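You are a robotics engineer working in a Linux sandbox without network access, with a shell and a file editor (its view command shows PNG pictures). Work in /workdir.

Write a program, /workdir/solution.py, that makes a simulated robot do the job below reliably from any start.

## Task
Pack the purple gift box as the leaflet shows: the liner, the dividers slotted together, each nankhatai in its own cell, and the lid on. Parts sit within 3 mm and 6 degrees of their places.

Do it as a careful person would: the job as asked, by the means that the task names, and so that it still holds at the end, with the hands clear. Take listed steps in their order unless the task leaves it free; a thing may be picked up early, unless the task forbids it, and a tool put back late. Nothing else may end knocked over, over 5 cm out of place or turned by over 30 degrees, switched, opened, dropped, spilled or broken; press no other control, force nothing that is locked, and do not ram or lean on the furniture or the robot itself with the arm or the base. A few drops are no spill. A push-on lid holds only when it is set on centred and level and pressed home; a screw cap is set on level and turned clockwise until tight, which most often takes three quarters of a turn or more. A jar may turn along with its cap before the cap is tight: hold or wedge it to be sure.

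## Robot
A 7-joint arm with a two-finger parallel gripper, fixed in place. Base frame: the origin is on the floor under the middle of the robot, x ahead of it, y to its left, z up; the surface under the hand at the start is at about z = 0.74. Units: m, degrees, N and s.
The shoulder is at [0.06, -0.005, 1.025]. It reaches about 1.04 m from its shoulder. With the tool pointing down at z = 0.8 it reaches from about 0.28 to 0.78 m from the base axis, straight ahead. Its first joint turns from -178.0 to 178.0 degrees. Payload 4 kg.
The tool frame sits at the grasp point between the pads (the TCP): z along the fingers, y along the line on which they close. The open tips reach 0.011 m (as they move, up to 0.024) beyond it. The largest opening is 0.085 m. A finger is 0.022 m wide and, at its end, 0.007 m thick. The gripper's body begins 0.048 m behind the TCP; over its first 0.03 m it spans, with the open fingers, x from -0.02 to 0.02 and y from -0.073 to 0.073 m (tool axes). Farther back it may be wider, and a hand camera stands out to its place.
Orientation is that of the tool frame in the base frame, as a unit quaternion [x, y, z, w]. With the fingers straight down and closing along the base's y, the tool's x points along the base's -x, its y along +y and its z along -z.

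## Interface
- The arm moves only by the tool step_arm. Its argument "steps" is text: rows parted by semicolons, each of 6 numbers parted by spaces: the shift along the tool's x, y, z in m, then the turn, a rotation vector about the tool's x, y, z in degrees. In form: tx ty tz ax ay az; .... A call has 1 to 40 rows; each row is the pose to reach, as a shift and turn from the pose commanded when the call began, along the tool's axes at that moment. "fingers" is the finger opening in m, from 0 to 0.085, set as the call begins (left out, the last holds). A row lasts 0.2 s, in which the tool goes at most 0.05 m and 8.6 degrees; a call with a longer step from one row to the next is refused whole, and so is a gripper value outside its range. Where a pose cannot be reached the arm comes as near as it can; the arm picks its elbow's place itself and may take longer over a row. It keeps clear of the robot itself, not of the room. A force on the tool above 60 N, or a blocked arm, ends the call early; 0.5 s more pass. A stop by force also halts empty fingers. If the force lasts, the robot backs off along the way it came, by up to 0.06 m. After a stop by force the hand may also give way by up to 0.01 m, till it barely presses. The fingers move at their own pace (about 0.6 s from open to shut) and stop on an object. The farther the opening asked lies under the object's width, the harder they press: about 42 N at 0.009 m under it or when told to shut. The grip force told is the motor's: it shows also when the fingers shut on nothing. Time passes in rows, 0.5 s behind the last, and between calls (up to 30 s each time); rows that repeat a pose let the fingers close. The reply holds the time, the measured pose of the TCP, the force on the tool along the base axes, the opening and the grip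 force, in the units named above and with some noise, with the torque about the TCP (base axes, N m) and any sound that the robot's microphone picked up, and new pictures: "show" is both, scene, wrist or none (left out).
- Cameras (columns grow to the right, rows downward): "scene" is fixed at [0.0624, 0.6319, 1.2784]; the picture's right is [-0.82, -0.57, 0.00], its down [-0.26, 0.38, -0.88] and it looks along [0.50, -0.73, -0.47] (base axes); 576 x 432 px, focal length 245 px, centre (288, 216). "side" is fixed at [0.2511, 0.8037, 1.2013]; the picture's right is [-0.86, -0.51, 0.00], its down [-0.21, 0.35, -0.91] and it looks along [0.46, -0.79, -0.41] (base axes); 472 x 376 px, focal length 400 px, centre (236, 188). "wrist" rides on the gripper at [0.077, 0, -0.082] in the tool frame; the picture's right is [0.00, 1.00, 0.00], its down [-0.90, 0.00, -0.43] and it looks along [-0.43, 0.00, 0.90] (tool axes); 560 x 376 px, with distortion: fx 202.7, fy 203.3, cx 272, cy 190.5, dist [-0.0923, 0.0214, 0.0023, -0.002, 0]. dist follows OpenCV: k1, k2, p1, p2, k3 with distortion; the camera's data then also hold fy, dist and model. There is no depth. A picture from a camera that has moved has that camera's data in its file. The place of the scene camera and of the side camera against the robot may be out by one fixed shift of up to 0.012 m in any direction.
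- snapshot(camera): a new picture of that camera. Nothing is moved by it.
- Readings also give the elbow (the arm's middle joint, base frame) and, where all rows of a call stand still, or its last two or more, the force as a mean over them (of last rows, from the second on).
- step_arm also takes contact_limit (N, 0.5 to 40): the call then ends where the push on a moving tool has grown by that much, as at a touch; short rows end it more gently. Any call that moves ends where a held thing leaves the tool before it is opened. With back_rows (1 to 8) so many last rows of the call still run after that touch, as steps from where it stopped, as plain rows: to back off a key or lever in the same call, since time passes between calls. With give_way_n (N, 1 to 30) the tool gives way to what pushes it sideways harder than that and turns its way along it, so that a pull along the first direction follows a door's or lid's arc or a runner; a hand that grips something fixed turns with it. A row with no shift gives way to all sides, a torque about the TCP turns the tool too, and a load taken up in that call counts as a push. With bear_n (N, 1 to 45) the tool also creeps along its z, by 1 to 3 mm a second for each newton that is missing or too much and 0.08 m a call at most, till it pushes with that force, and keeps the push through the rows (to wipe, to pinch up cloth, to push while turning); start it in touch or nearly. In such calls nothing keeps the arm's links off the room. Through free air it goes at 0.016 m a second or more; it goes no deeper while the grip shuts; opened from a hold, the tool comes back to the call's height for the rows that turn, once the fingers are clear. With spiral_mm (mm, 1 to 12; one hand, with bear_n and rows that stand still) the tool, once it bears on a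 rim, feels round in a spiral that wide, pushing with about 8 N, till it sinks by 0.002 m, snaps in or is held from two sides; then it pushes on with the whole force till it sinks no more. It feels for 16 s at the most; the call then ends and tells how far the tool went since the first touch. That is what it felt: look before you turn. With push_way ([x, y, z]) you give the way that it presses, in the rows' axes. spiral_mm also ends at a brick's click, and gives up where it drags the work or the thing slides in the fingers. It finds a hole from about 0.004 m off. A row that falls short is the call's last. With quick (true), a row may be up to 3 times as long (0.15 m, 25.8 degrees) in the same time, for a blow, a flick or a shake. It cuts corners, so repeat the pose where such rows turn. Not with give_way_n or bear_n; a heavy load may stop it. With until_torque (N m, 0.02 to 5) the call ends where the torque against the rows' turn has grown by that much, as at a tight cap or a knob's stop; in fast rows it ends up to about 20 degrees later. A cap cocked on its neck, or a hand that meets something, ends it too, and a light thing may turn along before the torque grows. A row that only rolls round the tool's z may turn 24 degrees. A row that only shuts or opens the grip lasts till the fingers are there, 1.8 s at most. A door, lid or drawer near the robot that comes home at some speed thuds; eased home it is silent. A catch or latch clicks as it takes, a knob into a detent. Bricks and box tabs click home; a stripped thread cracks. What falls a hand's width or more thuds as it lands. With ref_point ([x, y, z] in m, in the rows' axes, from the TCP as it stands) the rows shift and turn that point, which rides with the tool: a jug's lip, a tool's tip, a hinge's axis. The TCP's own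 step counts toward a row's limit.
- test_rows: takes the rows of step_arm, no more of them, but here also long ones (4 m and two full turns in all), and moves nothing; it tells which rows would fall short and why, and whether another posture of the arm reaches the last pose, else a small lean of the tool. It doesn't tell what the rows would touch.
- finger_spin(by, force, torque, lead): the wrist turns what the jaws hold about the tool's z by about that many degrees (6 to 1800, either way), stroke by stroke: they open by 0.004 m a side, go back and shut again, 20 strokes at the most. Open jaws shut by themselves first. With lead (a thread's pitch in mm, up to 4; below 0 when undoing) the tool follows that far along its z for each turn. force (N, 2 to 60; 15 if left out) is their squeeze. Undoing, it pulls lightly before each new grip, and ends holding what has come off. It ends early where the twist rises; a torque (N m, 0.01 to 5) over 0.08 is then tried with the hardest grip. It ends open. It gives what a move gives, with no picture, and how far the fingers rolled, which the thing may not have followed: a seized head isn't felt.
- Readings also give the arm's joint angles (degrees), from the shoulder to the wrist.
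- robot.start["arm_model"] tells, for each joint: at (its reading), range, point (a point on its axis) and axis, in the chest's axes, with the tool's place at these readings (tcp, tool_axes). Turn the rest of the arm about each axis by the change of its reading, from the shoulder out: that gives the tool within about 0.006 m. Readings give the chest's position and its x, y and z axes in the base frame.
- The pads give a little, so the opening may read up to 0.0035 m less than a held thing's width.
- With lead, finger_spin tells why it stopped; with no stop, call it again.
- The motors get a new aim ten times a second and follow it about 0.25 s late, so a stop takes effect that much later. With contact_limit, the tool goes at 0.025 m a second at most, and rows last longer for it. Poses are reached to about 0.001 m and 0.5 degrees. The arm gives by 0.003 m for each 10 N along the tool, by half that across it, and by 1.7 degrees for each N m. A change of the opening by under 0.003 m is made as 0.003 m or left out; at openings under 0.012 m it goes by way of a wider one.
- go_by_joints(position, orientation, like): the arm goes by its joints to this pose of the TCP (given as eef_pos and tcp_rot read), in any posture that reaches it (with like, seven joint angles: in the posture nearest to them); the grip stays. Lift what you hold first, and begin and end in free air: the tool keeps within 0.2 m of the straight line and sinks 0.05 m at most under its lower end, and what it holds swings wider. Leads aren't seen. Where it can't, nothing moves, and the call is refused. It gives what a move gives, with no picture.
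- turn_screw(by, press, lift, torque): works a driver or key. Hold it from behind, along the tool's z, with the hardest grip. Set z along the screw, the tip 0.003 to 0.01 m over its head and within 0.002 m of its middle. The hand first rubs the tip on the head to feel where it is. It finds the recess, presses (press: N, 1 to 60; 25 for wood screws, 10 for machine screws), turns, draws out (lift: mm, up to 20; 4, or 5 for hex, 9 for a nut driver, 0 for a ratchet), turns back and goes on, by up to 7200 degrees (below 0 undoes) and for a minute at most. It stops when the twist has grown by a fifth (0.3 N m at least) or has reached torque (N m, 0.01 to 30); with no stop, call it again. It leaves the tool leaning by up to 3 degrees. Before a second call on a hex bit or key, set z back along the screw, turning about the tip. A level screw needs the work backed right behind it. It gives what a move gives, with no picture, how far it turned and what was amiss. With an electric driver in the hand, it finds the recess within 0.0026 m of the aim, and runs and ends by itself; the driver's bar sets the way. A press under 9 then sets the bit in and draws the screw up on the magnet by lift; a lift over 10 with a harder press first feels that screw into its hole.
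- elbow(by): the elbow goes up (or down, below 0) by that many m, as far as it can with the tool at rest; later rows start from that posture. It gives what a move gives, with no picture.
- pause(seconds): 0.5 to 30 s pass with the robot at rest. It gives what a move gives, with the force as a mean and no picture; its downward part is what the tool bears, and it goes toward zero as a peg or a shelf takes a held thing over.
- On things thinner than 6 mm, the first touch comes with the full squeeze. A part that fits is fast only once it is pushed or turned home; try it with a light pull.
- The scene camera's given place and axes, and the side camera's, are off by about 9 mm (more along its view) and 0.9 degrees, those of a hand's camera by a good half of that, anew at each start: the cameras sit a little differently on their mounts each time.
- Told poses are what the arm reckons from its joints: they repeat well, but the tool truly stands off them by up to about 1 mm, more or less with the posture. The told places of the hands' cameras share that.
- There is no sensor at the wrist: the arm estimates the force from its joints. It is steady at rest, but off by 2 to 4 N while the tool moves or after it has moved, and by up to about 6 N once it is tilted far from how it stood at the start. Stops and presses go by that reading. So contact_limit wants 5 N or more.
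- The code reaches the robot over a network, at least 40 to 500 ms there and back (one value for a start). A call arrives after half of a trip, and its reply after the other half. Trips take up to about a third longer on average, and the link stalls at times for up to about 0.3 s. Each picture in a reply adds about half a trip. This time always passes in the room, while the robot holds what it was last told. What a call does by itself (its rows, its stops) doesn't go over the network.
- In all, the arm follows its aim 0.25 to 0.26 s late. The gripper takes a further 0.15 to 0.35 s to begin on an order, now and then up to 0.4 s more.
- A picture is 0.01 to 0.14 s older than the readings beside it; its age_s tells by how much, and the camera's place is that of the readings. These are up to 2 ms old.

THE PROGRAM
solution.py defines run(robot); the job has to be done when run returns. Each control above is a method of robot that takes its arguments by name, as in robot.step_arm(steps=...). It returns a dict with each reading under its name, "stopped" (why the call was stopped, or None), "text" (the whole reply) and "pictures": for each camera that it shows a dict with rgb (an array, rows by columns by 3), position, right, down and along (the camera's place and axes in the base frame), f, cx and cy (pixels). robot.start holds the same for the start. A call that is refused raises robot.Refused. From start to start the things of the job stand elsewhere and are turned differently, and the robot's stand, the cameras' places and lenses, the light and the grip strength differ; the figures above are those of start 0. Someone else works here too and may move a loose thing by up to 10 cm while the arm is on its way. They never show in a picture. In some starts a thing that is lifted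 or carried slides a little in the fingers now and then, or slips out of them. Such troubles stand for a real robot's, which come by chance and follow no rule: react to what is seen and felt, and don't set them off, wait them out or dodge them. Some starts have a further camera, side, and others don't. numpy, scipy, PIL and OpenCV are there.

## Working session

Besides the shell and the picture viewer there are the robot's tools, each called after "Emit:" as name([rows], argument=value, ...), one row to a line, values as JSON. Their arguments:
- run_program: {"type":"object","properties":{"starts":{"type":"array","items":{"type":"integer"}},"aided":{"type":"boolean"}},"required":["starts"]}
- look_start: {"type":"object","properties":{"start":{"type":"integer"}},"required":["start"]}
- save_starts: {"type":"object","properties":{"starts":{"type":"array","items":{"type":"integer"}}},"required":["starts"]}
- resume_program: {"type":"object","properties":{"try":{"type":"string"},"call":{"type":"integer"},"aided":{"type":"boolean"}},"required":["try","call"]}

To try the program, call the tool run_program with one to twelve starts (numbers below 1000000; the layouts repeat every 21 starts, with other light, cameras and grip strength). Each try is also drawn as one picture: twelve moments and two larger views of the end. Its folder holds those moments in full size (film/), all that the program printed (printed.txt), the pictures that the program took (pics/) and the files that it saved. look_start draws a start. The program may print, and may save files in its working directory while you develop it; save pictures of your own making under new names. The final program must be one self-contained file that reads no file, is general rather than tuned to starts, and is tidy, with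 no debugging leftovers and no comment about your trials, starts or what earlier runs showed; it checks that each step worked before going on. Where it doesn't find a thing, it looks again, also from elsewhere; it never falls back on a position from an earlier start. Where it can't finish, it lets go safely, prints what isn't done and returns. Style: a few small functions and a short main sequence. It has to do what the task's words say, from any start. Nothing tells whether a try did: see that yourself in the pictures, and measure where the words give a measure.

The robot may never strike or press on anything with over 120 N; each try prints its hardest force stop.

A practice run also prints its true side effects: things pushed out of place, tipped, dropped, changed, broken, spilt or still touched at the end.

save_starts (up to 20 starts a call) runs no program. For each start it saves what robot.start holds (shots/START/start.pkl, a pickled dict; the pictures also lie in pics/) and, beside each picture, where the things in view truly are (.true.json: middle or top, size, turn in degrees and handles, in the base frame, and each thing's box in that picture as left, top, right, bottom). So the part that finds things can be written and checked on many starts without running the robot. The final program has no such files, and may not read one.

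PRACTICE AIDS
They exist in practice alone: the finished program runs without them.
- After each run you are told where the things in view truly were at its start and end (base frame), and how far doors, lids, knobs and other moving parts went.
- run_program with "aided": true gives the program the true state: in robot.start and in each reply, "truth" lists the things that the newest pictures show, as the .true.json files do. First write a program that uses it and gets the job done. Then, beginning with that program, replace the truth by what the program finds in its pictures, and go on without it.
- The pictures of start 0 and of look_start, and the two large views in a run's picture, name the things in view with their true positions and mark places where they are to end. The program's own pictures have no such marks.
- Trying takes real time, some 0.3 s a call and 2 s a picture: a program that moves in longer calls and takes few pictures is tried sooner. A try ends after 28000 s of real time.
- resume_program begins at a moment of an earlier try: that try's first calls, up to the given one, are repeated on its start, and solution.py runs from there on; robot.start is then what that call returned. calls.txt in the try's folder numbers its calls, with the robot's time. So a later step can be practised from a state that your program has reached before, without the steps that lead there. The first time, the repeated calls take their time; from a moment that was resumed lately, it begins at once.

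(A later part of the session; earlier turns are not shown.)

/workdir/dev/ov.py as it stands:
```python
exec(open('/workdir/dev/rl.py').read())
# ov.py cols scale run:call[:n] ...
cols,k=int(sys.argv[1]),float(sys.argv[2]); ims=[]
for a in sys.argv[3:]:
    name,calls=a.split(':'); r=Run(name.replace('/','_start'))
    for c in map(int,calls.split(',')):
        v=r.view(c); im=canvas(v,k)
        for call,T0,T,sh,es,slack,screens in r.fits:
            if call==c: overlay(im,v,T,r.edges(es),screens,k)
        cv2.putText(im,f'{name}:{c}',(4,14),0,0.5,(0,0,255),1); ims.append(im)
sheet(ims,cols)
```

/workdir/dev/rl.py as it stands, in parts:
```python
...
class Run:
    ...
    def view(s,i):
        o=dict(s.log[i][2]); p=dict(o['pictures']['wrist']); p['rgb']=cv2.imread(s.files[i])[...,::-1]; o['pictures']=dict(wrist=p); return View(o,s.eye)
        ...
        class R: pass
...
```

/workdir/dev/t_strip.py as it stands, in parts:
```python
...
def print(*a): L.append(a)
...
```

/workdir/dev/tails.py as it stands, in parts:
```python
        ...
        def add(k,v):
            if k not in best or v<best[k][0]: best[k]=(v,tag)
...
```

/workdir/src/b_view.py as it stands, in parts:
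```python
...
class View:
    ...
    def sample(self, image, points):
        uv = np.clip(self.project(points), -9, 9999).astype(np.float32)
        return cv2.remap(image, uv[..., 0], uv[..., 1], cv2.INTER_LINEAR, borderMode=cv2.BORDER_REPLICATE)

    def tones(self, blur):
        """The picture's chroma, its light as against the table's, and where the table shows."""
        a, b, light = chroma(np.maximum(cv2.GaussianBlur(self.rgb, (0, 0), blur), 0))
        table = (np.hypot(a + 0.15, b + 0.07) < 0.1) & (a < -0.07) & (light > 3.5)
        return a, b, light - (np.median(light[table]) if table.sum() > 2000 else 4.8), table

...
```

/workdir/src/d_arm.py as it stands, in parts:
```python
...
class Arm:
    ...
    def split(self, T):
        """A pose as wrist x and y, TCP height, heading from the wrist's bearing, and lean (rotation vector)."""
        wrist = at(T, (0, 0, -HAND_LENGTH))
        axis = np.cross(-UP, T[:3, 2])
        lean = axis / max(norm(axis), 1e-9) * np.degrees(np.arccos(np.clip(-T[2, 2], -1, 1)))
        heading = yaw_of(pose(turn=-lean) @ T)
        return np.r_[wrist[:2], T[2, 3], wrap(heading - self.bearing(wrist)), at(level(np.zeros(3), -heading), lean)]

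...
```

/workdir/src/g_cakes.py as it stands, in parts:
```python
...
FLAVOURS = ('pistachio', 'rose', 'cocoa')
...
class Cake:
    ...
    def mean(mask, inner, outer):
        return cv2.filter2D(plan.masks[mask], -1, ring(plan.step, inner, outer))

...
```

```bash
cd /workdir && cat src/a_geom.py src/d_arm.py src/e_bench.py src/h_main.py
```

```text
"""Packs the gift box: liner, long and short dividers, twelve nankhatai, lid."""
from contextlib import suppress
from functools import cache
from itertools import product

import cv2
import numpy as np
from scipy.ndimage import gaussian_filter1d, map_coordinates
from scipy.optimize import least_squares
from scipy.spatial.transform import Rotation

# ---------------------------------------------------------------- the parts (m)
TABLE = 0.74
BOX = (0.220, 0.168, 0.016)
LINER = (0.2126, 0.1606, 0.024)
LID = (0.220, 0.168, 0.023)
LONG, SHORT = (0.205, 0.002, 0.018), (0.153, 0.002, 0.018)
RACK = (0.21, 0.13, 0.006)
LEAFLET = (0.427, 0.30)
SLOPE = np.array([0.0, 0.5, 0.866])  # up the leaflet's face, in its own frame
CAKE = (0.042, 0.042, 0.028)
WALL, FLOOR = 0.003, 0.004
PITCH = 0.052
UP = np.array([0.0, 0.0, 1.0])


class Trouble(Exception):
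    """A step that did not work."""


# ---------------------------------------------------------------- poses as 4 x 4 matrices
def pose(p=(0, 0, 0), turn=(0, 0, 0)):
    """A shift and a turn (rotation vector, degrees), or an array of them."""
    p, turn = np.broadcast_arrays(np.asarray(p, float), np.asarray(turn, float))
    T = np.zeros((*p.shape[:-1], 4, 4))
    T[..., :3, :3] = Rotation.from_rotvec(turn.reshape(-1, 3).copy(), degrees=True).as_matrix().reshape(*p.shape, 3)
    T[..., :3, 3], T[..., 3, 3] = p, 1
    return T


def level(p, yaw):
    return pose(p, np.multiply.outer(yaw, UP))


def hand(p, heading, lean=0.0):
    """The tool with its camera side toward heading, the fingers leaning that way from straight down."""
    return level(p, heading) @ pose(turn=(0, -lean, 0)) @ pose(turn=(180, 0, 0))


def pinch(p, heading, lean, gap):
    """The tool with its finger tips, at this opening, on either side of p."""
    return hand(p, heading, lean) @ pose((0, 0, -tip_of(gap)))


def inv(T):
    return np.linalg.inv(T)


def at(T, points):
    return np.asarray(points, float) @ T[:3, :3].T + T[:3, 3]


def raised(T, dz):
    return pose((0, 0, dz)) @ T


def turn_of(T):
    return Rotation.from_matrix(T[:3, :3]).as_rotvec(degrees=True)


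def yaw_of(T):
    return np.degrees(np.arctan2(T[1, 0], T[0, 0]))


def tilt_of(T):
    return np.degrees(np.arccos(min(T[2, 2], 1.0)))


def wrap(angle, period=360.0):
    return (angle + period / 2) % period - period / 2


def norm(v):
    return np.linalg.norm(v, axis=-1)


def tip_of(gap):
    """How far the finger tips reach beyond the TCP at this opening."""
    return np.sqrt(0.0575 ** 2 - (gap / 2 - 0.0057) ** 2) - 0.033


def hand_blocks(gap):
    """The fingers, their links and the palm as (low, high) corners in the tool frame."""
    y, z = gap / 2, tip_of(gap)
    blocks = [((-0.02, -0.04, -0.085), (0.02, 0.04, -0.048))]
    for x, y0, y1, z0, z1 in ((0.011, y, y + 0.008, z - 0.018, z), (0.011, y, y + 0.013, z - 0.036, z - 0.018),
                              (0.0195, y - 0.002, y + 0.03, z - 0.06, z - 0.036),
                              (0.0195, min(y, 0.012), 0.073, -0.085, z - 0.052)):
        blocks += [((-x, y0, z0), (x, y1, z1)), ((-x, -y1, z0), (x, -y0, z1))]
    return blocks


@cache
def hand_points(gap):
    """Points all over the hand, its camera and the wrist."""
    blocks = hand_blocks(gap) + [((0.04, -0.025, -0.115), (0.112, 0.025, -0.068)),
                                 ((-0.058, -0.02, -0.125), (0.04, 0.02, -0.082)),
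                                 ((0.0, -0.046, -0.16), (0.085, 0.046, -0.125)),
                                 ((-0.042, -0.042, -0.3), (0.042, 0.042, -0.085))]
    points = []
    for low, high in blocks:
        spacing = 0.006 if high[2] > -0.02 else 0.014
        ticks = [np.linspace(a, b, 2 + int((b - a) / spacing)) for a, b in zip(low, high)]
        grid = np.stack(np.meshgrid(*ticks), -1).reshape(-1, 3)
        points.append(grid[np.any((grid == low) | (grid == high), 1)])
    return np.concatenate(points)


def corners(size):
    return np.array([(x * size[0] / 2, y * size[1] / 2, 0) for x in (-1, 1) for y in (-1, 1)])


def solid_blocks(size):
    return [((-size[0] / 2, -size[1] / 2, 0), (size[0] / 2, size[1] / 2, size[2]))]


def wall_blocks(size):
    a, b, h = size[0] / 2, size[1] / 2, size[2]
    return [((-a, -b, 0), (a, WALL - b, h)), ((-a, b - WALL, 0), (a, b, h)),
            ((-a, -b, 0), (WALL - a, b, h)), ((a - WALL, -b, 0), (a, b, h))]


def shadowed(eye, points, T, blocks, margin):
    """Which points the blocks (in frame T) hide from the eye."""
    origin = at(inv(T), eye)
    way = at(inv(T), points) - origin + 1e-12
    hit = np.zeros(way.shape[:-1], bool)
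    for low, high in blocks:
        a, b = (np.array(low) - margin - origin) / way, (np.array(high) + margin - origin) / way
        near, far = np.minimum(a, b).max(-1), np.maximum(a, b).min(-1)
        hit |= (near < far) & (near < 1) & (far > 0)
    return hit


# ---------------------------------------------------------------- the arm
HAND_LENGTH = 0.31   # from the wrist's centre to the TCP
REACH = 0.722        # from the shoulder to the wrist's centre, with the elbow still a little bent
FOLDED = 0.3         # the same, with the elbow bent nearly to its end


class Arm:
    def __init__(self, robot):
        self.robot, self.reply = robot, robot.start
        self.aim = self.tool
        self.eye = Eye()
        self.load = np.zeros((0, 3))  # the corners of what the hand holds, in the tool frame
        self.left_at = self.aim       # where it last parted with a thing
        self.shoulder = np.array(robot.start['chest position']) + robot.start['arm_model']['point'][1]

    @property
    def tool(self):
        return tool_of(self.reply)

    @property
    def gap(self):
        return self.reply['finger_gap']

    @property
    def holding(self):
        return len(self.load) > 0 and self.gap > 0.001

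    def bearing(self, p):
        return np.degrees(np.arctan2(p[1] - self.shoulder[1], p[0] - self.shoulder[0]))

    def stretch(self, T):
        return norm(at(T, (0, 0, -HAND_LENGTH)) - self.shoulder)

    def reaches(self, *poses, reach=REACH):
        return all(FOLDED < self.stretch(T) < reach and abs(self.split(T)[3]) < 135 for T in poses)

    def in_reach(self, T, reach=REACH):
        """T, shifted on the level to or from the shoulder as far as the arm needs."""
        arm = at(T, (0, 0, -HAND_LENGTH)) - self.shoulder
        span = np.sqrt(np.maximum(np.square([FOLDED, reach]) - arm[2] ** 2, 0))
        return pose((*(arm[:2] * (np.clip(norm(arm[:2]), *span) / norm(arm[:2]) - 1)), 0)) @ T

    def polar(self, radius, bearing, z):
        return at(level((*self.shoulder[:2], z), bearing), (radius, 0, 0))

    def split(self, T):
        """A pose as wrist x and y, TCP height, heading from the wrist's bearing, and lean (rotation vector)."""
        wrist = at(T, (0, 0, -HAND_LENGTH))
        axis = np.cross(-UP, T[:3, 2])
        lean = axis / max(norm(axis), 1e-9) * np.degrees(np.arccos(np.clip(-T[2, 2], -1, 1)))
        heading = yaw_of(pose(turn=-lean) @ T)
        return np.r_[wrist[:2], T[2, 3], wrap(heading - self.bearing(wrist)), at(level(np.zeros(3), -heading), lean)]

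    def join(self, v):
        T = level(np.zeros(3), self.bearing(v) + v[3]) @ pose(turn=v[4:]) @ pose(turn=(180, 0, 0))
        T[:3, 3] = *(v[:2] + HAND_LENGTH * T[:2, 2]), v[2]
        return T

    def between(self, A, B, pace):
        """Row poses from A to B that stay within reach and never wind the wrist up."""
        a, b = self.split(A), self.split(B)
        for n in range(1, 400):
            poses = [A] + [self.in_reach(self.join(a + (b - a) * i / n), np.inf) for i in range(1, n)] + [B]
            steps = [inv(P) @ Q for P, Q in zip(poses, poses[1:])]
            if all(norm(S[:3, 3]) <= pace * 1.001 and norm(turn_of(S)) <= min(8.2, 400 * pace) for S in steps):
                break
        return poses[1:]

    def step(self, poses, **options):
        """One call. Keeps the aim in step with the pose that the robot has been told. Tells whether it ran to its end."""
        rows = [np.r_[S[:3, 3], turn_of(S)] for S in (inv(self.aim) @ T for T in poses)]
        self.reply = self.robot.step_arm(steps='; '.join(' '.join(f'{v:.6f}' for v in row) for row in rows), **options)
        if self.reply['stopped'] or 'out of reach' in self.reply['text']:
            print('   STOP', self.reply['stopped'], '|', self.reply['text'].split('time:')[0][:200], self.reply['wrist_force'], (self.tool[:3, 3] - poses[-1][:3, 3]) * 1e3)  #D
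            way, gone = (poses[-1] - self.aim)[:3, 3], (self.tool - self.aim)[:3, 3]
            on_line = "row's line" in str(self.reply['stopped'])
            self.aim = pose(way * (way @ gone) / (way @ way + 1e-12)) @ self.aim if on_line else self.tool
            if 'left the tool' not in str(self.reply['stopped']):
                return False
            self.unload()
            raise Trouble('it slipped out of the fingers')
        miss = inv(poses[-1]) @ self.tool
        follow = 0 if 'contact_limit' in options else 0.25 / max(1.0, norm(miss[:3, 3]) / 0.0015)
        self.aim = poses[-1] @ pose(follow * miss[:3, 3], follow * turn_of(miss))
        return True

    def attempt(self, *waypoints, pace=0.045, rest=1, show='none', **options):
        """Goes through the waypoints. Tells whether it got to the last."""
        poses = [self.aim]
        for T in waypoints:
            poses += self.between(poses[-1], T, pace)
        poses = poses[1:] + [poses[-1]] * rest
        while poses:
            batch, poses = poses[:30], poses[30:]
            if not self.step(batch, show='none' if poses else show, **options):
                return False
        return True

    def move(self, *waypoints, **options):
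        if not self.attempt(*waypoints, **options):
            raise Trouble(f"the arm stopped short: {self.reply['stopped'] or 'out of reach'}")

    def lower(self, T, limit, **options):
        """Comes down to T by feel. Tells whether it got there; one stop may be the force reading's noise."""
        return any(self.attempt(T, contact_limit=limit, **options) or norm(self.tool[:3, 3] - T[:3, 3]) < 0.0012
                   for _ in range(2))

    def rise(self, height, **options):
        self.move(self.in_reach(raised(self.aim, height), REACH + 0.01), **options)

    def look(self, *waypoints, rest=2, **options):
        self.move(*(waypoints or [self.aim]), rest=rest, show='wrist', **options)
        return View(self.reply, self.eye)

    def grip(self, opening):
        self.step([self.aim] * 5, fingers=opening)

    def unload(self):
        if len(self.load):
            self.load, self.left_at = self.load[:0], self.aim

    def release(self, opening):
        self.unload()
        self.grip(opening)

    def settle(self, T, points):
        """The joints stick a little: comes to T afresh until these points of the tool stand true in plan."""
        bias = np.zeros(3)
        for attempt in range(14):
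            side = (-1) ** attempt
            aside = pose((0, 0, 0.004)) @ T @ pose((0.002 * side, 0.002 * side, 0), (0, 0, 2.5 * side))
            self.move(aside, pose(bias) @ T, pace=0.01, rest=2)
            miss = (at(self.tool, points) - at(T, points))[:, :2]
            if abs(miss).max() < 0.0004 * (1 + attempt / 10):
                break
            bias[:2] -= 0.3 * miss.mean(0)
        print('   settle', attempt, (miss * 1e3).round(2).tolist())  #D

    def lift_elbow(self):
        self.reply = self.robot.elbow(by=0.3)

    def unfold(self, bearing):
        """Goes to a pose high over the table, with the elbow up and the wrist in the middle of its range."""
        T = hand(self.polar(0.43, bearing, 1.1), bearing, 32)
        with suppress(self.robot.Refused):
            self.reply = self.robot.go_by_joints(position=T[:3, 3].tolist(), like=[-bearing, 10, 0, 100, 0, 40, 0],
                                                 orientation=Rotation.from_matrix(T[:3, :3]).as_quat().tolist())
            self.aim = T

    def unwind(self):
        """Undoes it if the wrist has flipped over or the elbow has swung out."""
        upper_arm, forearm = np.abs(self.reply['joint angles'])[[2, 4]]
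        if forearm > 100:
            print('   UNWIND', self.reply['joint angles'])  #D
            self.rise(1.1 - self.aim[2, 3])
            self.unfold(self.bearing(self.aim[:3, 3]))
            print('   unwound', self.reply['joint angles'])  #D
        elif upper_arm > 50 and self.reply['elbow'][2] < 1.25:
            print('   elbow', self.reply['joint angles'])  #D
            self.lift_elbow()


# ---------------------------------------------------------------- the bench: where things are, and ways between them
CLEAR = TABLE + 0.075   # the hand and its load travel above this height
OVERVIEWS = ((0.43, 32, (60, 20, -20)), (0.36, 14, (-45, 0, 45, 90)), (0.56, 34, (55, 25, -5, -35)))
BLOCKS = dict(box=wall_blocks(BOX) + solid_blocks((*BOX[:2], FLOOR)), liner=wall_blocks(LINER),
              lid=solid_blocks(LID) + solid_blocks((0.032, 0.032, 0.046)),
              rack=solid_blocks(RACK) + [((x - 0.005, -0.063, 0), (x + 0.005, 0.063, 0.014)) for x in (-0.065, 0.065)])


def ways_to_rest(T):
    """How the liner or the lid may rest after a fall, if it shows at T: on top of something, or aslant."""
    yield from (raised(T, height) for height in (FLOOR, BOX[2], FLOOR + LINER[2]))
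    for way in range(0, 360, 45):
        for angle in (7, 12):
            aslant = T @ pose(turn=at(level(np.zeros(3), way), (angle, 0, 0)))
            yield raised(aslant, T[2, 3] - at(aslant, corners(LID))[:, 2].min())


class Bench:
    def __init__(self, arm):
        self.arm, self.where, self.loose = arm, {}, {'liner', 'lid'}
        self.racked, self.seated = [], []  # dividers as (pose, size); the seated ones in the liner's frame
        self.cakes, self.filled = [], []   # loose cakes, and the cells that have theirs
        self.refuge = None                 # the tool pose at which the thing in the hand can be put down
        self.failures, self.dice = 0, np.random.default_rng(0)

    def whim(self):
        """A cost to add to a grip, so that a step that keeps failing is not tried the same way again."""
        return self.dice.uniform(0, 8) * (self.failures > 1)

    def dividers(self):
        return self.racked + [(self.where['liner'] @ seat, size) for seat, size in self.seated]

    def solids(self, but=None):
        """The poses and blocks of the things that a hand has to keep clear of."""
        return ([(T, BLOCKS[name]) for name, T in self.where.items() if name != but]
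                + [(T, solid_blocks(size)) for T, size in self.dividers()])

    def overviews(self):
        """Pictures of the whole table; each time it is asked, with more of them from elsewhere."""
        arm, views = self.arm, []
        for radius, lean, bearings in OVERVIEWS:
            if arm.aim[2, 3] < 0.95:
                arm.rise(0.95 - arm.aim[2, 3], fingers=0.085)
            views = views + [arm.look(hand(arm.polar(radius, b, 1.1), b, lean), fingers=0.085) for b in bearings]
            yield views

    def survey(self):
        """Finds the things, and the mount and white balance of the camera."""
        arm = self.arm
        arm.unfold(60)
        for views in self.overviews():
            balance(arm.eye, views)
            plan = Plan(views, (0.6, 0.1), 0.72, TABLE + 0.012, 0.004)
            self.where = {name: plan.find(name) for name in BLOCKS}
            if all(T is not None for T in self.where.values()) and (close := self.calibrate()):
                self.table = self.where['lid'][2, 3] = self.where['rack'][2, 3] = self.where['box'][2, 3]
                self.leaflet = find_leaflet(views + close, self.where['box'], self.where['rack'])
                self.clearing = self.bare_spot(plan, (0.24, 0.07), self.where['liner'][:3, 3])
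                return list_cakes(self, views, (0.6, 0.25), 0.6)
        raise Trouble('the parts are not all to be seen')

    def calibrate(self):
        """Looks at the box from all round. Gives the pictures if they agree with each other."""
        arm, box = self.arm, self.where['box']
        bearing = arm.bearing(box[:3, 3])
        spot = level(arm.polar(min(norm(box[:2, 3] - arm.shoulder[:2]), 0.72), bearing, 0), bearing)
        views = [arm.look(hand(at(spot, p), bearing + heading, lean)) for p, heading, lean in (
            ((-0.08, 0, 0.89), -100, 0), ((-0.04, -0.04, 0.88), -50, 25), ((-0.01, 0, 0.86), 0, 30),
            ((-0.07, 0, 0.89), 0, 0), ((-0.04, 0.04, 0.88), 50, 25), ((-0.08, 0, 0.89), 100, 0))]
        poses, share = calibrate(arm.eye, views, [(self.where[name], EDGES[name]) for name in ('box', 'liner')])
        self.where['box'], self.where['liner'] = poses
        print('cal', share, (inv(arm.eye.told) @ arm.eye.mount)[:3, 3] * 1e3, poses[0][:3, 3], yaw_of(poses[0]))  #D
        return views if share > SEEN else None

    def plan(self, views, centre, half, height, step=0.004):
        """A plan that leaves out what is printed on the leaflet."""
        face = self.leaflet @ pose(turn=(60, 0, 0)) @ pose((0, LEAFLET[1] / 2, -0.002))
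        return Plan(views, centre, half, height, step, [(face, solid_blocks((*LEAFLET, 0.002)), 0.001)])

    def bare_spot(self, plan, size, near):
        """The pose of a bare patch of the table in easy reach, and near a point if it can be."""
        radius = norm((plan.points - self.arm.shoulder)[..., :2])
        ahead = at(inv(self.leaflet), plan.points)[..., 1] < -0.1
        ease = np.float32(np.exp(-((radius - 0.55) / 0.25) ** 2) - norm(plan.points - near) + ahead)
        bare = plan.masks['table'] + plan.masks['gold']
        T, score = plan.rectangle([(bare, -1, 0, 1), (bare, 0, 0.03, 0.3), (ease, -1, 0, 0.3)], size)
        print('   bare', '%.2f' % score, T[:3, 3], yaw_of(T))  #D
        return raised(T, self.table - TABLE)

    def spot(self, name, views):
        """Roughly where these views show a thing, turned as nearly as can be as it was; None if they do not."""
        old = self.where[name]
        z = self.table if name in self.loose else old[2, 3]
        T = self.plan(views, old[:3, 3], min(0.15 + 0.13 * len(views), 0.7), z + 0.014).find(name)
        return None if T is None else level((*T[:2, 3], z), yaw_of(old) + wrap(yaw_of(T) - yaw_of(old), 180))

    def track(self, name, view, screens=()):
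        """Measures a thing anew in this view, where it was or else where it shows. Tells whether it did."""
        T, share = fit(view, self.where[name], EDGES[name], FLAT, screens)
        if share < SURE and (rough := self.spot(name, [view])) is not None:
            T, share = best_fit([(T, share), fit(view, rough, EDGES[name], FLAT, screens, WIDE)])
            if share < SURE and name in self.loose:
                fallen = best_fit(fit(view, start, EDGES[name], LOOSE, screens, WIDE) for start in ways_to_rest(rough))
                T, share = fallen if fallen[1] > share + 0.15 else (T, share)
        print('   track', name, '%.2f' % share, (T[:3, 3] - self.where[name][:3, 3]) * 1e3, '%.2f' % wrap(yaw_of(T) - yaw_of(self.where[name])), '%.1f' % tilt_of(T))  #D
        if share > (0.55 if name in self.loose else SEEN):
            self.where[name] = T
            if name == 'liner' and name not in self.loose:
                self.where['box'] = raised(T, -FLOOR)
            return True
        return False

    def unmoved(self, name, view, screens):
        return shows_at(view, self.where[name], EDGES[name], screens)

    def above(self, p, height=0.12):
        """A pose from which the camera looks down on p."""
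        bearing = self.arm.bearing(p)
        lean = np.interp(norm(p[:2] - self.arm.shoulder[:2]), (0.25, 0.5, 0.75, 0.98), (-10, 20, 20, 50))
        return self.in_front(hand(at(level(p, bearing), (-0.05, 0, height)), bearing, lean))

    def look_at(self, p, height=0.12):
        self.arm.unwind()
        return self.look(self.above(p, height), fingers=0.085)

    def searches(self, p, *heights):
        """Ever wider sets of pictures in which to look for a thing that was at p."""
        yield from ([self.look_at(p, height)] for height in (*heights, 0.26))
        yield from self.overviews()

    def locate(self, name):
        """Goes to look at a thing, and searches for it if it is not there. Gives the view that shows it."""
        searches = self.searches(self.where[name][:3, 3])
        for _ in range(7):
            before = self.where[name][:3, 3]
            view = self.look_at(before, 0.13)
            if not self.track(name, view):
                rough = next((T for views in searches if (T := self.spot(name, views)) is not None), None)
                if rough is None:
                    break
                self.where[name] = rough
            elif norm(self.where[name][:3, 3] - before) < 0.04:
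                return view
        raise Trouble(f'the {name} is not to be seen')

    def off_leaflet(self, points):
        """The distance of points from the leaflet and the space behind it."""
        p = at(inv(self.leaflet), points)
        return np.maximum(abs(p[..., 0]) - LEAFLET[0] / 2, p @ np.cross((1, 0, 0), SLOPE))

    def bulk(self, T):
        """Points of the hand and its load with the tool at T."""
        return at(T, np.r_[hand_points(0.085), self.arm.load])

    def in_front(self, T):
        """T, drawn back until the hand is in reach and in front of the leaflet's plane."""
        ahead = at(inv(self.leaflet), self.bulk(T)) @ np.cross((1, 0, 0), SLOPE)
        return self.arm.in_reach(pose(self.leaflet[:3, 1] * min(0.0, ahead.min() - 0.015) / SLOPE[2]) @ T)

    def way(self, T):
        """Waypoints to T: up, across in front of the leaflet, and down."""
        arm = self.arm
        if norm((inv(arm.aim) @ T)[:3, 3]) < 0.035 and norm(turn_of(inv(arm.aim) @ T)) < 8:
            return [T]
        start, end = (raised(P, max(0.0, CLEAR - self.bulk(P)[:, 2].min())) for P in (arm.aim, T))
        points = [arm.in_reach(start), self.in_front(start), self.in_front(end), arm.in_reach(end)]
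        return [P for P, Q in zip(points, [arm.aim] + points) if not np.allclose(P, Q) and not np.allclose(P, T)] + [T]

    def go(self, T, **options):
        self.arm.move(*self.way(T), **options)

    def look(self, T, **options):
        return self.arm.look(*self.way(T), **options)

    def put_down(self):
        if self.arm.holding:
            self.go(raised(self.refuge, 0.025))
            self.arm.lower(self.refuge, 6, pace=0.005)
            if self.arm.gap < WALL - 0.0005:  # lets a divider's foot down on the table, and rights it again
                self.arm.release(0.012)
                self.arm.grip(0.0)

    def let_go(self):
        """Opens the hand and rises."""
        arm = self.arm
        arm.release(min(arm.gap + 0.012, 0.085))
        arm.rise(max(0.0, CLEAR - self.bulk(arm.aim)[:, 2].min()), pace=0.02)


class Relief:
    """How high things stand round a spot, on a millimetre grid."""

    def __init__(self, bench, centre, but=None):
        self.corner, self.maps = centre[:2] - 0.35, {}
        tops = [at(T, corners(np.subtract(high, low))[[0, 1, 3, 2]] + (*np.add(low, high)[:2] / 2, high[2]))
                for T, blocks in bench.solids(but) for low, high in blocks]
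        cakes = [cake.p for cake in bench.cakes if cake is not but] + [at(bench.where['liner'], p) for p in bench.filled]
        circle = np.array([at(level((0, 0, 0), a), (1, 0, 0)) for a in range(0, 360, 15)])
        tops += [p + r * circle + z * UP for p in cakes
                 for r, z in ((0.021, 0.019), (0.0195, 0.022), (0.017, 0.025), (0.013, 0.028))]
        self.heights = np.full((700, 700), TABLE, np.float32)
        for top in sorted(tops, key=lambda top: top[:, 2].max()):
            cv2.fillConvexPoly(self.heights, self.cells(top), float(top[:, 2].max()))

    def cells(self, points):
        return np.round((points[:, :2] - self.corner) * 1000).astype(np.int32)

    def rise(self, points, margin):
        """How far these points have to rise to be clear of all that stands within margin (mm) of them."""
        if margin not in self.maps:
            disc = cv2.getStructuringElement(cv2.MORPH_ELLIPSE, (2 * margin + 1,) * 2)
            self.maps[margin] = cv2.dilate(self.heights, disc)
        j, i = np.clip(self.cells(points), 0, 699).T
        return np.max(self.maps[margin][i, j] - points[:, 2])


def find_leaflet(views, box, rack):
    """The leaflet's pose. It stands behind the box, as seen from the rack."""
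    behind = box if at(inv(box), rack[:3, 3])[1] < 0 else box @ level((0, 0, 0), 180)
    along, up = np.linspace(-1, 1, 15) * LEAFLET[0] / 2, np.linspace(0.01, 0.08, 6)
    rim = [np.outer(along, (1, 0, 0))] + [x * np.array((1, 0, 0)) + np.outer(up, SLOPE) for x in along[[0, -1]]]
    out = np.repeat([-SLOPE, (-1, 0, 0), (1, 0, 0)], [len(r) for r in rim], 0) * 0.008
    poses = np.array([behind @ level((x, y, 0), yaw) for x in np.arange(-0.16, 0.16, 0.008)
                      for y in np.arange(0.08, 0.28, 0.008) for yaw in range(-24, 25, 3)])
    score = 0
    for view in views:
        table = view.colours()['table'].astype(np.float32)
        inner, outer = (np.einsum('nij,kj->nki', poses[:, :3, :3], np.concatenate(rim) + s * out) + poses[:, None, :3, 3]
                        for s in (-1, 1))
        score = score + np.sum((view.sample(table, outer) - view.sample(table, inner)) * view.framed(outer), 1)
    T = poses[score.argmax()]
    view = max(views, key=lambda v: Sighting(v, T, leaflet_edges(), 1).expected.sum())
    T, share = fit(view, T, leaflet_edges())
    print('leaflet', share, T[:3, 3], yaw_of(T), score.max())  #D
    return T


# ---------------------------------------------------------------- the job
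TRIES = 8


def leaflet_steps():
    dividers = [Divider(LONG, y * PITCH) for y in (-0.5, 0.5)] + [Divider(SHORT, x * PITCH) for x in (0, -1, 1)]
    fillings = [Filling(flavour, row, column) for flavour in FLAVOURS for row, letters in enumerate(LEAFLET_PATTERN)
                for column, letter in enumerate(letters) if letter == flavour[0]]
    return [Liner(), *dividers, *fillings, Lid()]


def persist(bench, step):
    """Does a step, and does it again until it is seen to be done."""
    print('==', step.name)  #D
    for bench.failures in range(TRIES):
        try:
            step.do(bench)
        except Trouble as trouble:
            print(f'TROUBLE {step.name}: {trouble}')
            bench.arm.look()  #D
            bench.put_down()
            bench.let_go()
        if step.done(bench):
            return
        print('NOT DONE')  #D
    raise Trouble(f'the {step.name} did not work')


def run(robot):
    bench, steps = Bench(Arm(robot)), leaflet_steps()
    try:
        bench.survey()
        while steps:
            persist(bench, steps[0])
            steps.pop(0)
    except (Trouble, robot.Refused) as trouble:
        print(f'Stopped, as {trouble}. Not done:', '; '.join(step.name for step in steps))
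    bench.put_down()
    bench.let_go()
    print('END')  #D
```

```bash
cd /workdir && ls runs/043_start191 | head; tail -25 runs/043_start191/notes.txt; python3 -c "
exec(open('dev/rl.py').read())
for n in ('043_start191','043_start196'):
    r=Run(n); print(n,len(r.log),[c for c in r.files if c>225])
"
```

```text
calls.txt
film
film.png
fits.pkl
log.pkl
notes.txt
pics
printed.txt
solution.py
[314]    track liner 1.00 [ 0.109  0.266 -0.   ] 0.01 0.0
[314]    landed 0.332185 False
[314] NOT DONE
[326] TROUBLE rose nankhatai in row 3, column 2: no rose nankhatai is to be seen
[330]    track liner 1.00 [-0.068  0.026  0.   ] -0.01 0.0
[330]    landed 0.37972403 False
[330] NOT DONE
[342] TROUBLE rose nankhatai in row 3, column 2: no rose nankhatai is to be seen
[346]    track liner 1.00 [-0.098 -0.006 -0.   ] 0.02 0.0
[346]    landed 0.3666584 False
[346] NOT DONE
[358] TROUBLE rose nankhatai in row 3, column 2: no rose nankhatai is to be seen
[362]    track liner 1.00 [ 0.101 -0.114  0.   ] -0.00 0.0
[362]    landed 0.37779137 False
[362] NOT DONE
[374] TROUBLE rose nankhatai in row 3, column 2: no rose nankhatai is to be seen
[378]    track liner 1.00 [-0.188 -0.089 -0.   ] -0.01 0.0
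[378]    landed 0.3202708 False
[378] NOT DONE
[390] TROUBLE rose nankhatai in row 3, column 2: no rose nankhatai is to be seen
[394]    track liner 1.00 [ 0.273 -0.036  0.   ] -0.01 0.0
[394]    landed 0.38499668 False
[394] NOT DONE
[394] Stopped, as the rose nankhatai in row 3, column 2 did not work. Not done: rose nankhatai in row 3, column 2; cocoa nankhatai in row 1, column 2; cocoa nankhatai in row 2, column 2; cocoa nankhatai in row 2, column 3; cocoa nankhatai in row 3, column 3; lid
[396] END
043_start191 397 [227, 229, 235, 236, 237, 241, 243, 249, 250, 251, 257, 259, 266, 268, 269, 270, 271, 272, 273, 274, 275, 276, 277, 278, 279, 282, 284, 285, 286, 287, 288, 289, 290, 291, 292, 293, 294, 295, 298, 300, 301, 302, 303, 304, 305, 306, 307, 308, 309, 310, 311, 314, 316, 317, 318, 319, 320, 321, 322, 323, 324, 325, 326, 327, 330, 332, 333, 334, 335, 336, 337, 338, 339, 340, 341, 342, 343, 346, 348, 349, 350, 351, 352, 353, 354, 355, 356, 357, 358, 359, 362, 364, 365, 366, 367, 368, 369, 370, 371, 372, 373, 374, 375, 378, 380, 381, 382, 383, 384, 385, 386, 387, 388, 389, 390, 391, 394]
043_start196 385 [228, 230, 240, 241, 242, 246, 248, 254, 256, 257, 258, 259, 260, 261, 262, 263, 264, 265, 266, 267, 270, 272, 273, 274, 275, 276, 277, 278, 279, 280, 281, 282, 283, 286, 288, 289, 290, 291, 292, 293, 294, 295, 296, 297, 298, 299, 302, 304, 305, 306, 307, 308, 309, 310, 311, 312, 313, 314, 315, 318, 320, 321, 322, 323, 324, 325, 326, 327, 328, 329, 330, 331, 334, 336, 337, 338, 339, 340, 341, 342, 343, 344, 345, 346, 347, 350, 352, 353, 354, 355, 356, 357, 358, 359, 360, 361, 362, 363, 366, 368, 369, 370, 371, 372, 373, 374, 375, 376, 377, 378, 379, 382]
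```

```bash
cd /workdir && python3 dev/ov.py 3 1 043/191:268,269,270,273,275,276 043/196:256,257,258,261,263,264; grep -n "cake \[" runs/043_start191/notes.txt runs/043_start196/notes.txt; grep -n "NOTE" runs/043_*/notes.txt
```

```text
runs/043_start191/notes.txt:141:[153]    cake [0.279 0.31  0.744] [0.28  0.311 0.744] ((0.99999994), (0.3261494)) 0.855406 [0.281 0.31  0.772]
runs/043_start191/notes.txt:155:[172]    cake [0.243 0.466 0.74 ] [0.244 0.464 0.74 ] ((0.99999994), (1.0)) 0.8486828 [0.244 0.465 0.768]
runs/043_start191/notes.txt:168:[190]    cake [0.546 0.367 0.74 ] [0.547 0.368 0.74 ] ((0.99999994), (0.4752358)) 0.8548329 [0.546 0.368 0.768]
runs/043_start191/notes.txt:180:[204]    cake [0.502 0.515 0.74 ] [0.5   0.522 0.74 ] ((0.99999994), (1.0)) 0.8209144 [0.5   0.524 0.768]
runs/043_start191/notes.txt:193:[220]    cake [0.337 0.281 0.744] [0.341 0.276 0.744] ((0.59829235), (0.019736843)) 0.87139666 [0.335 0.277 0.772]
runs/043_start191/notes.txt:206:[236]    cake [0.386 0.321 0.744] [0.387 0.322 0.744] ((0.5047126), (6.5790995e-17)) 0.8519621 [0.383 0.325 0.772]
runs/043_start191/notes.txt:218:[250]    cake [0.36  0.391 0.744] [0.361 0.392 0.744] ((0.46889332), (1.0965166e-16)) 0.87227714 [0.356 0.395 0.772]
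runs/043_start196/notes.txt:121:[127]    cake [0.543 0.367 0.74 ] [0.544 0.368 0.74 ] ((0.99999994), (1.0)) 0.8775835 [0.545 0.369 0.768]
runs/043_start196/notes.txt:134:[146]    cake [0.613 0.281 0.744] [0.614 0.279 0.744] ((0.99999994), (0.016363846)) 0.8707257 [0.614 0.281 0.772]
runs/043_start196/notes.txt:147:[163]    cake [0.566 0.456 0.74 ] [0.564 0.466 0.74 ] ((0.99999994), (0.9720909)) 0.89784217 [0.565 0.466 0.768]
runs/043_start196/notes.txt:160:[180]    cake [0.885 0.349 0.74 ] [0.889 0.35  0.74 ] ((0.99999994), (1.0)) 0.8747122 [0.892 0.351 0.768]
runs/043_start196/notes.txt:176:[196]    cake [0.492 0.217 0.744] [0.493 0.215 0.744] ((0.523381), (2.3016302e-16)) 0.9165691 [0.49  0.22  0.772]
runs/043_start196/notes.txt:190:[214]    cake [0.55  0.206 0.744] [0.554 0.207 0.744] ((0.5443395), (1.0416907e-16)) 0.8859499 [0.552 0.21  0.772]
runs/043_start196/notes.txt:198:[221]    cake [0.61  0.22  0.744] [0.617 0.218 0.744] ((0.5438664), (1.7544265e-16)) 0.88756067 [0.614 0.222 0.772]
runs/043_start196/notes.txt:211:[241]    cake [0.677 0.23  0.744] [0.681 0.231 0.744] ((0.5561568), (1.7544265e-16)) 0.9001342 [0.679 0.234 0.772]
runs/043_start195/notes.txt:230:[269]    NOTE gone from [0.602 0.212 0.744]
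runs/043_start196/notes.txt:197:[220]    NOTE gone from [0.552 0.21  0.744]
runs/043_start198/notes.txt:222:[289]    NOTE gone from [0.411 0.475 0.744]
```

View /workdir/v/a.png

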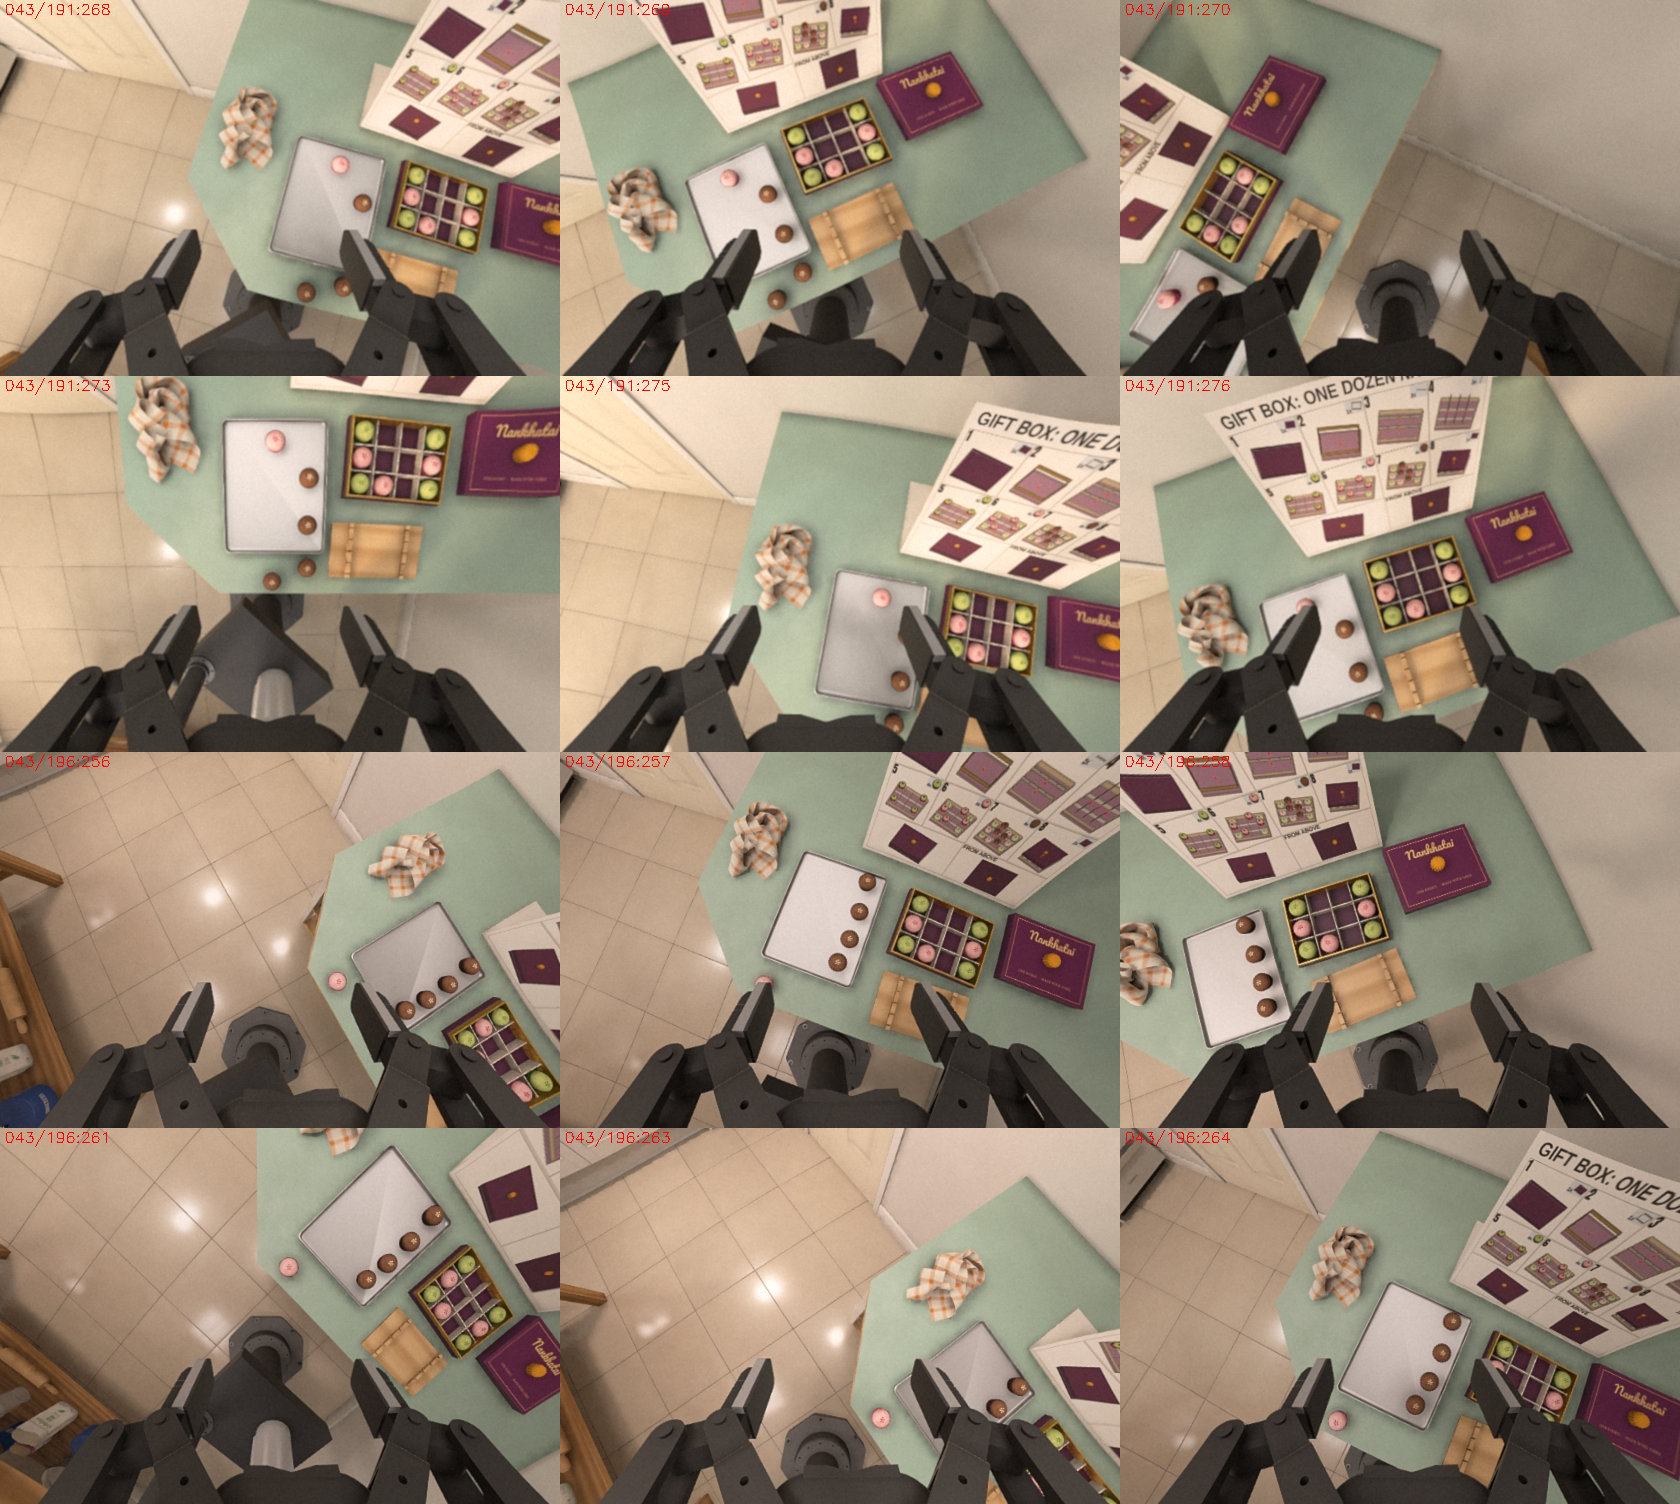

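```bash
cd /workdir && cat > dev/t1.py <<'E'
exec(open('/workdir/dev/rl.py').read())
for n,calls,p in (('043_start191',(268,269,273,275),(0.473,0.415,0.768)),('043_start196',(256,261,263,264),(0.389,0.285,0.764))):
    r=Run(n); print(n,r.eye.white)
    for c in calls:
        v=r.view(c); a,b,l,t=v.tones(0.8)
        pts=np.array([[np.add(p,(x,y,0)) for x in np.linspace(-.012,.012,5)] for y in np.linspace(-.012,.012,5)])
        print(c,'raw',v.sample(v.raw,pts).reshape(-1,3).mean(0),'a',np.percentile(v.sample(a,pts),(10,50,90)),'b',np.percentile(v.sample(b,pts),(10,50,90)),'l',np.percentile(v.sample(l,pts),(10,50,90)))
E
python3 dev/t1.py; cat dev/tails.py; ls runs | tail -80 | tr '\n' ' '; ls runs/043_start191/pics | head -5; cat runs/043_start191/printed.txt | head; ls shots/0 shots/0/pics
```

```text
043_start191 [0.905 1.    1.087]
268 raw [236.931 180.653 166.675] a [0.082 0.175 0.223] b [-0.005  0.006  0.017] l [-0.066  0.09   0.243]
269 raw [235.896 181.618 166.74 ] a [0.063 0.151 0.232] b [-0.009  0.002  0.015] l [0.037 0.177 0.319]
273 raw [239.684 184.142 169.593] a [0.05  0.18  0.226] b [-0.006  0.004  0.014] l [0.02  0.137 0.32 ]
275 raw [240.872 181.922 166.915] a [0.087 0.191 0.247] b [-0.01   0.002  0.011] l [-0.1    0.054  0.191]
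043_start196 [0.895 1.    1.078]
256 raw [224.682 166.982 157.146] a [0.136 0.177 0.211] b [0.003 0.014 0.028] l [-0.077  0.039  0.118]
261 raw [216.922 160.203 150.693] a [0.144 0.185 0.21 ] b [0.006 0.013 0.027] l [-0.043  0.069  0.158]
263 raw [235.502 173.937 163.478] a [0.146 0.173 0.225] b [0.007 0.014 0.027] l [-0.112  0.03   0.106]
264 raw [200.658 147.692 139.047] a [0.129 0.184 0.245] b [0.005 0.012 0.035] l [-0.106  0.032  0.102]
import sys,glob,re,collections,numpy as np
D=collections.defaultdict(list)
for d in sorted(glob.glob('/workdir/runs/0*')):
    if int(d[14:17])<int(sys.argv[1]): continue
    try: L=open(d+'/notes.txt').read().splitlines()
    except Exception: continue
    if not any('== liner' in l for l in L): continue
    cur='survey'; best={}
    for l in L:
        t=l.split()
        if t[1]=='==': cur='cake' if 'nank' in l else ' '.join(t[2:]); continue
        tag=d[14:17]+'/'+d.split('start')[1]+':'+t[0][1:-1]
        def add(k,v):
            if k not in best or v<best[k][0]: best[k]=(v,tag)
        nums=[float(x) for x in re.findall(r'-?\d+\.\d*(?:e-?\d+)?',l)]
        if t[1] in('find','track'): 
            if nums[0]>0 : add((cur if t[1]=='track' else '',t[1],t[2]),nums[0])
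        elif t[1] in('held','take','true?','cal','leaflet'): add((cur,t[1]),nums[0])
        elif t[1]=='placed' and nums[0]>0.2: add((cur,t[1]),nums[0])
        elif t[1] in('again','in','landed') and 'False' not in l: add((cur,t[1]),nums[0])
        elif t[1]=='gap' and cur=='cake' and len(nums)>3: add((cur,t[1]),nums[2])
        elif t[1]=='cake': add((cur,'cake'),nums[8]); add((cur,'spot'),nums[6])
        elif t[1]=='divider': add(('','rack'),nums[1]/100); add(('','rackdiff'),(nums[1]-nums[2])/100)
    for k,v in best.items(): D[k].append(v)
for k,v in sorted(D.items()):
    v.sort(); print(' '.join(k).ljust(28),len(v),'med %.2f'%v[len(v)//2][0],' '.join('%.2f(%s)'%x for x in v[:4]))
029_start109 030_start114 031_start130 031_start135 031_start137 031_start140 031_start144 032_start126 032_start127 032_start129 032_start131 032_start133 032_start136 033_start147 033_start148 033_start149 033_start150 033_start151 033_start152 033_start153 033_start154 033_start155 033_start156 033_start157 033_start158 034_start151 034_start154 035_start159 035_start160 035_start161 035_start162 035_start163 035_start164 035_start165 035_start166 036_start152 036_start157 037_start152 038_start152 038_start157 039_start152 039_start157 040_start151 040_start152 040_start153 040_start157 041_start168 041_start169 041_start170 041_start171 041_start172 041_start173 041_start174 041_start175 041_start176 041_start177 042_start168 042_start174 042_start178 042_start179 042_start180 042_start181 042_start182 042_start183 042_start184 042_start185 042_start186 042_start187 043_start189 043_start190 043_start191 043_start192 043_start193 043_start194 043_start195 043_start196 043_start197 043_start198 043_start199 043_start200 000_scene.json
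000_scene.png
000_side.json
000_side.png
000_wrist.json
shots/0:
pics
start.pkl

shots/0/pics:
000_scene.json
000_scene.png
000_scene.true.json
000_side.json
000_side.png
000_side.true.json
000_wrist.json
000_wrist.png
000_wrist.true.json
```

```bash
cd /workdir && cat > dev/col1.py <<'E'
exec(open('/workdir/dev/rl.py').read())
import re,os
out=[]
for d in sorted(glob.glob('/workdir/runs/0*')):
    if int(d[14:17])<26 or not os.path.exists(d+'/notes.txt'): continue
    L=open(d+'/notes.txt').read().splitlines()
    if not any('== liner' in l for l in L) or not any('cal ' in l for l in L): continue
    try: r=Run(d.split('/')[-1])
    except Exception as e: print(d,e); continue
    fl=None; cakes=[]
    for l in L:
        t=l.split()
        if t[1]=='==': fl=t[2]
        if t[1]=='cake' and fl in FLAVOURS:
            nums=[float(x) for x in re.findall(r'-?\d+\.\d*(?:e-?\d+)?',l)]
            cakes.append((fl,int(t[0][1:-1]),np.array(nums[-3:])))
    if len(cakes)<4: continue
    out.append((d.split('/')[-1],cakes))
pickle.dump(out,open('/workdir/dev/cakes.pkl','wb')); print(len(out))
g=np.array([[(x,y,-0.002) for x in np.linspace(-.012,.012,7)] for y in np.linspace(-.012,.012,7)])
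rows=[]
for n,cakes in out:
    r=Run(n); R={}
    for fl,c,top in cakes:
        c=max(k for k in r.files if k<=c)
        v=r.view(c); a,b,l,t=v.tones(0.8)
        R.setdefault(fl,[]).append([np.median(v.sample(x,top+g)) for x in (a,b,l)])
    rows.append((n,r.eye.white,{k:np.median(x,0) for k,x in R.items()},R))
pickle.dump(rows,open('/workdir/dev/cols.pkl','wb'))
for fl in FLAVOURS:
    A=np.concatenate([x[3][fl] for x in rows if fl in x[3]])
    print(fl,len(A)); print(np.percentile(A,(0,1,5,25,50,75,95,99,100),axis=0).T)
rows=[x for x in rows if 'rose' in x[2]]
rows.sort(key=lambda x:x[2]['rose'][0])
for x in rows[:14]+rows[-6:]: print(x[0],x[1],*x[2].values())
E
OMP_NUM_THREADS=1 python3 dev/col1.py
```

```text
53
pistachio 232
[[-0.096 -0.089 -0.085 -0.081 -0.08  -0.078 -0.061  0.165  0.263]
 [-0.528 -0.52  -0.506 -0.494 -0.488 -0.483 -0.471 -0.158  0.01 ]
 [ 0.007  0.037  0.066  0.12   0.156  0.183  0.215  0.248  0.309]]
rose 205
[[ 0.172  0.189  0.214  0.244  0.254  0.259  0.267  0.273  0.28 ]
 [-0.021 -0.012 -0.001  0.005  0.007  0.009  0.014  0.017  0.021]
 [-0.115 -0.061 -0.038  0.005  0.03   0.057  0.09   0.111  0.158]]
cocoa 196
[[ 0.308  0.314  0.319  0.324  0.327  0.332  0.345  0.356  0.362]
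 [-0.305 -0.297 -0.278 -0.264 -0.259 -0.254 -0.247 -0.237 -0.219]
 [-0.717 -0.696 -0.646 -0.611 -0.585 -0.555 -0.515 -0.432 -0.325]]
043_start191 [0.905 1.    1.087] [-0.074 -0.481  0.134] [0.185 0.006 0.032]
043_start196 [0.895 1.    1.078] [-0.077 -0.465  0.157] [0.192 0.01  0.006]
033_start153 [0.986 1.    1.016] [-0.074 -0.469  0.138] [0.217 0.007 0.025] [ 0.318 -0.239 -0.581]
035_start166 [1.007 1.    0.989] [-0.08  -0.475  0.181] [0.23  0.006 0.045] [ 0.317 -0.249 -0.567]
033_start154 [0.933 1.    1.048] [-0.074 -0.481  0.185] [ 0.231 -0.004  0.034] [ 0.347 -0.276 -0.529]
035_start160 [0.965 1.    1.07 ] [-0.077 -0.496  0.153] [ 0.234 -0.002  0.06 ] [ 0.317 -0.255 -0.623]
043_start193 [1.007 1.    1.04 ] [-0.084 -0.489  0.116] [0.235 0.002 0.015] [ 0.324 -0.265 -0.603]
041_start177 [0.979 1.    1.033] [-0.079 -0.486  0.075] [0.236 0.004 0.032] [ 0.324 -0.257 -0.592]
041_start175 [0.988 1.    1.035] [-0.077 -0.477  0.17 ] [0.237 0.005 0.027] [ 0.324 -0.248 -0.547]
035_start162 [0.922 1.    1.085] [-0.083 -0.488  0.181] [0.239 0.01  0.057] [ 0.326 -0.261 -0.564]
042_start180 [0.971 1.    1.049] [-0.079 -0.488  0.14 ] [ 0.239  0.004 -0.004] [ 0.322 -0.256 -0.604]
033_start149 [0.998 1.    1.051] [-0.077 -0.482  0.133] [ 0.242  0.007 -0.015] [ 0.323 -0.253 -0.615]
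043_start199 [0.924 1.    1.097] [-0.082 -0.486  0.136] [0.244 0.008 0.068] [ 0.326 -0.265 -0.555]
042_start183 [0.936 1.    1.088] [-0.081 -0.49   0.149] [0.247 0.007 0.025] [ 0.329 -0.263 -0.61 ]
041_start173 [0.96 1.   1.07] [-0.081 -0.493  0.178] [0.263 0.009 0.027] [ 0.33  -0.262 -0.581]
042_start168 [1.039 1.    0.992] [-0.052 -0.509  0.122] [ 0.265 -0.004  0.044] [ 0.346 -0.272 -0.519]
043_start190 [0.962 1.    1.12 ] [-0.079 -0.496  0.207] [0.266 0.013 0.045] [ 0.347 -0.274 -0.573]
042_start186 [0.976 1.    1.048] [-0.069 -0.505  0.117] [ 0.268  0.004 -0.01 ] [ 0.341 -0.267 -0.637]
041_start170 [1.014 1.    1.038] [-0.07  -0.494  0.147] [0.269 0.007 0.009] [ 0.335 -0.265 -0.638]
035_start159 [0.989 1.    1.018] [-0.076 -0.494  0.138] [ 0.27   0.007 -0.002] [ 0.34  -0.261 -0.619]
```

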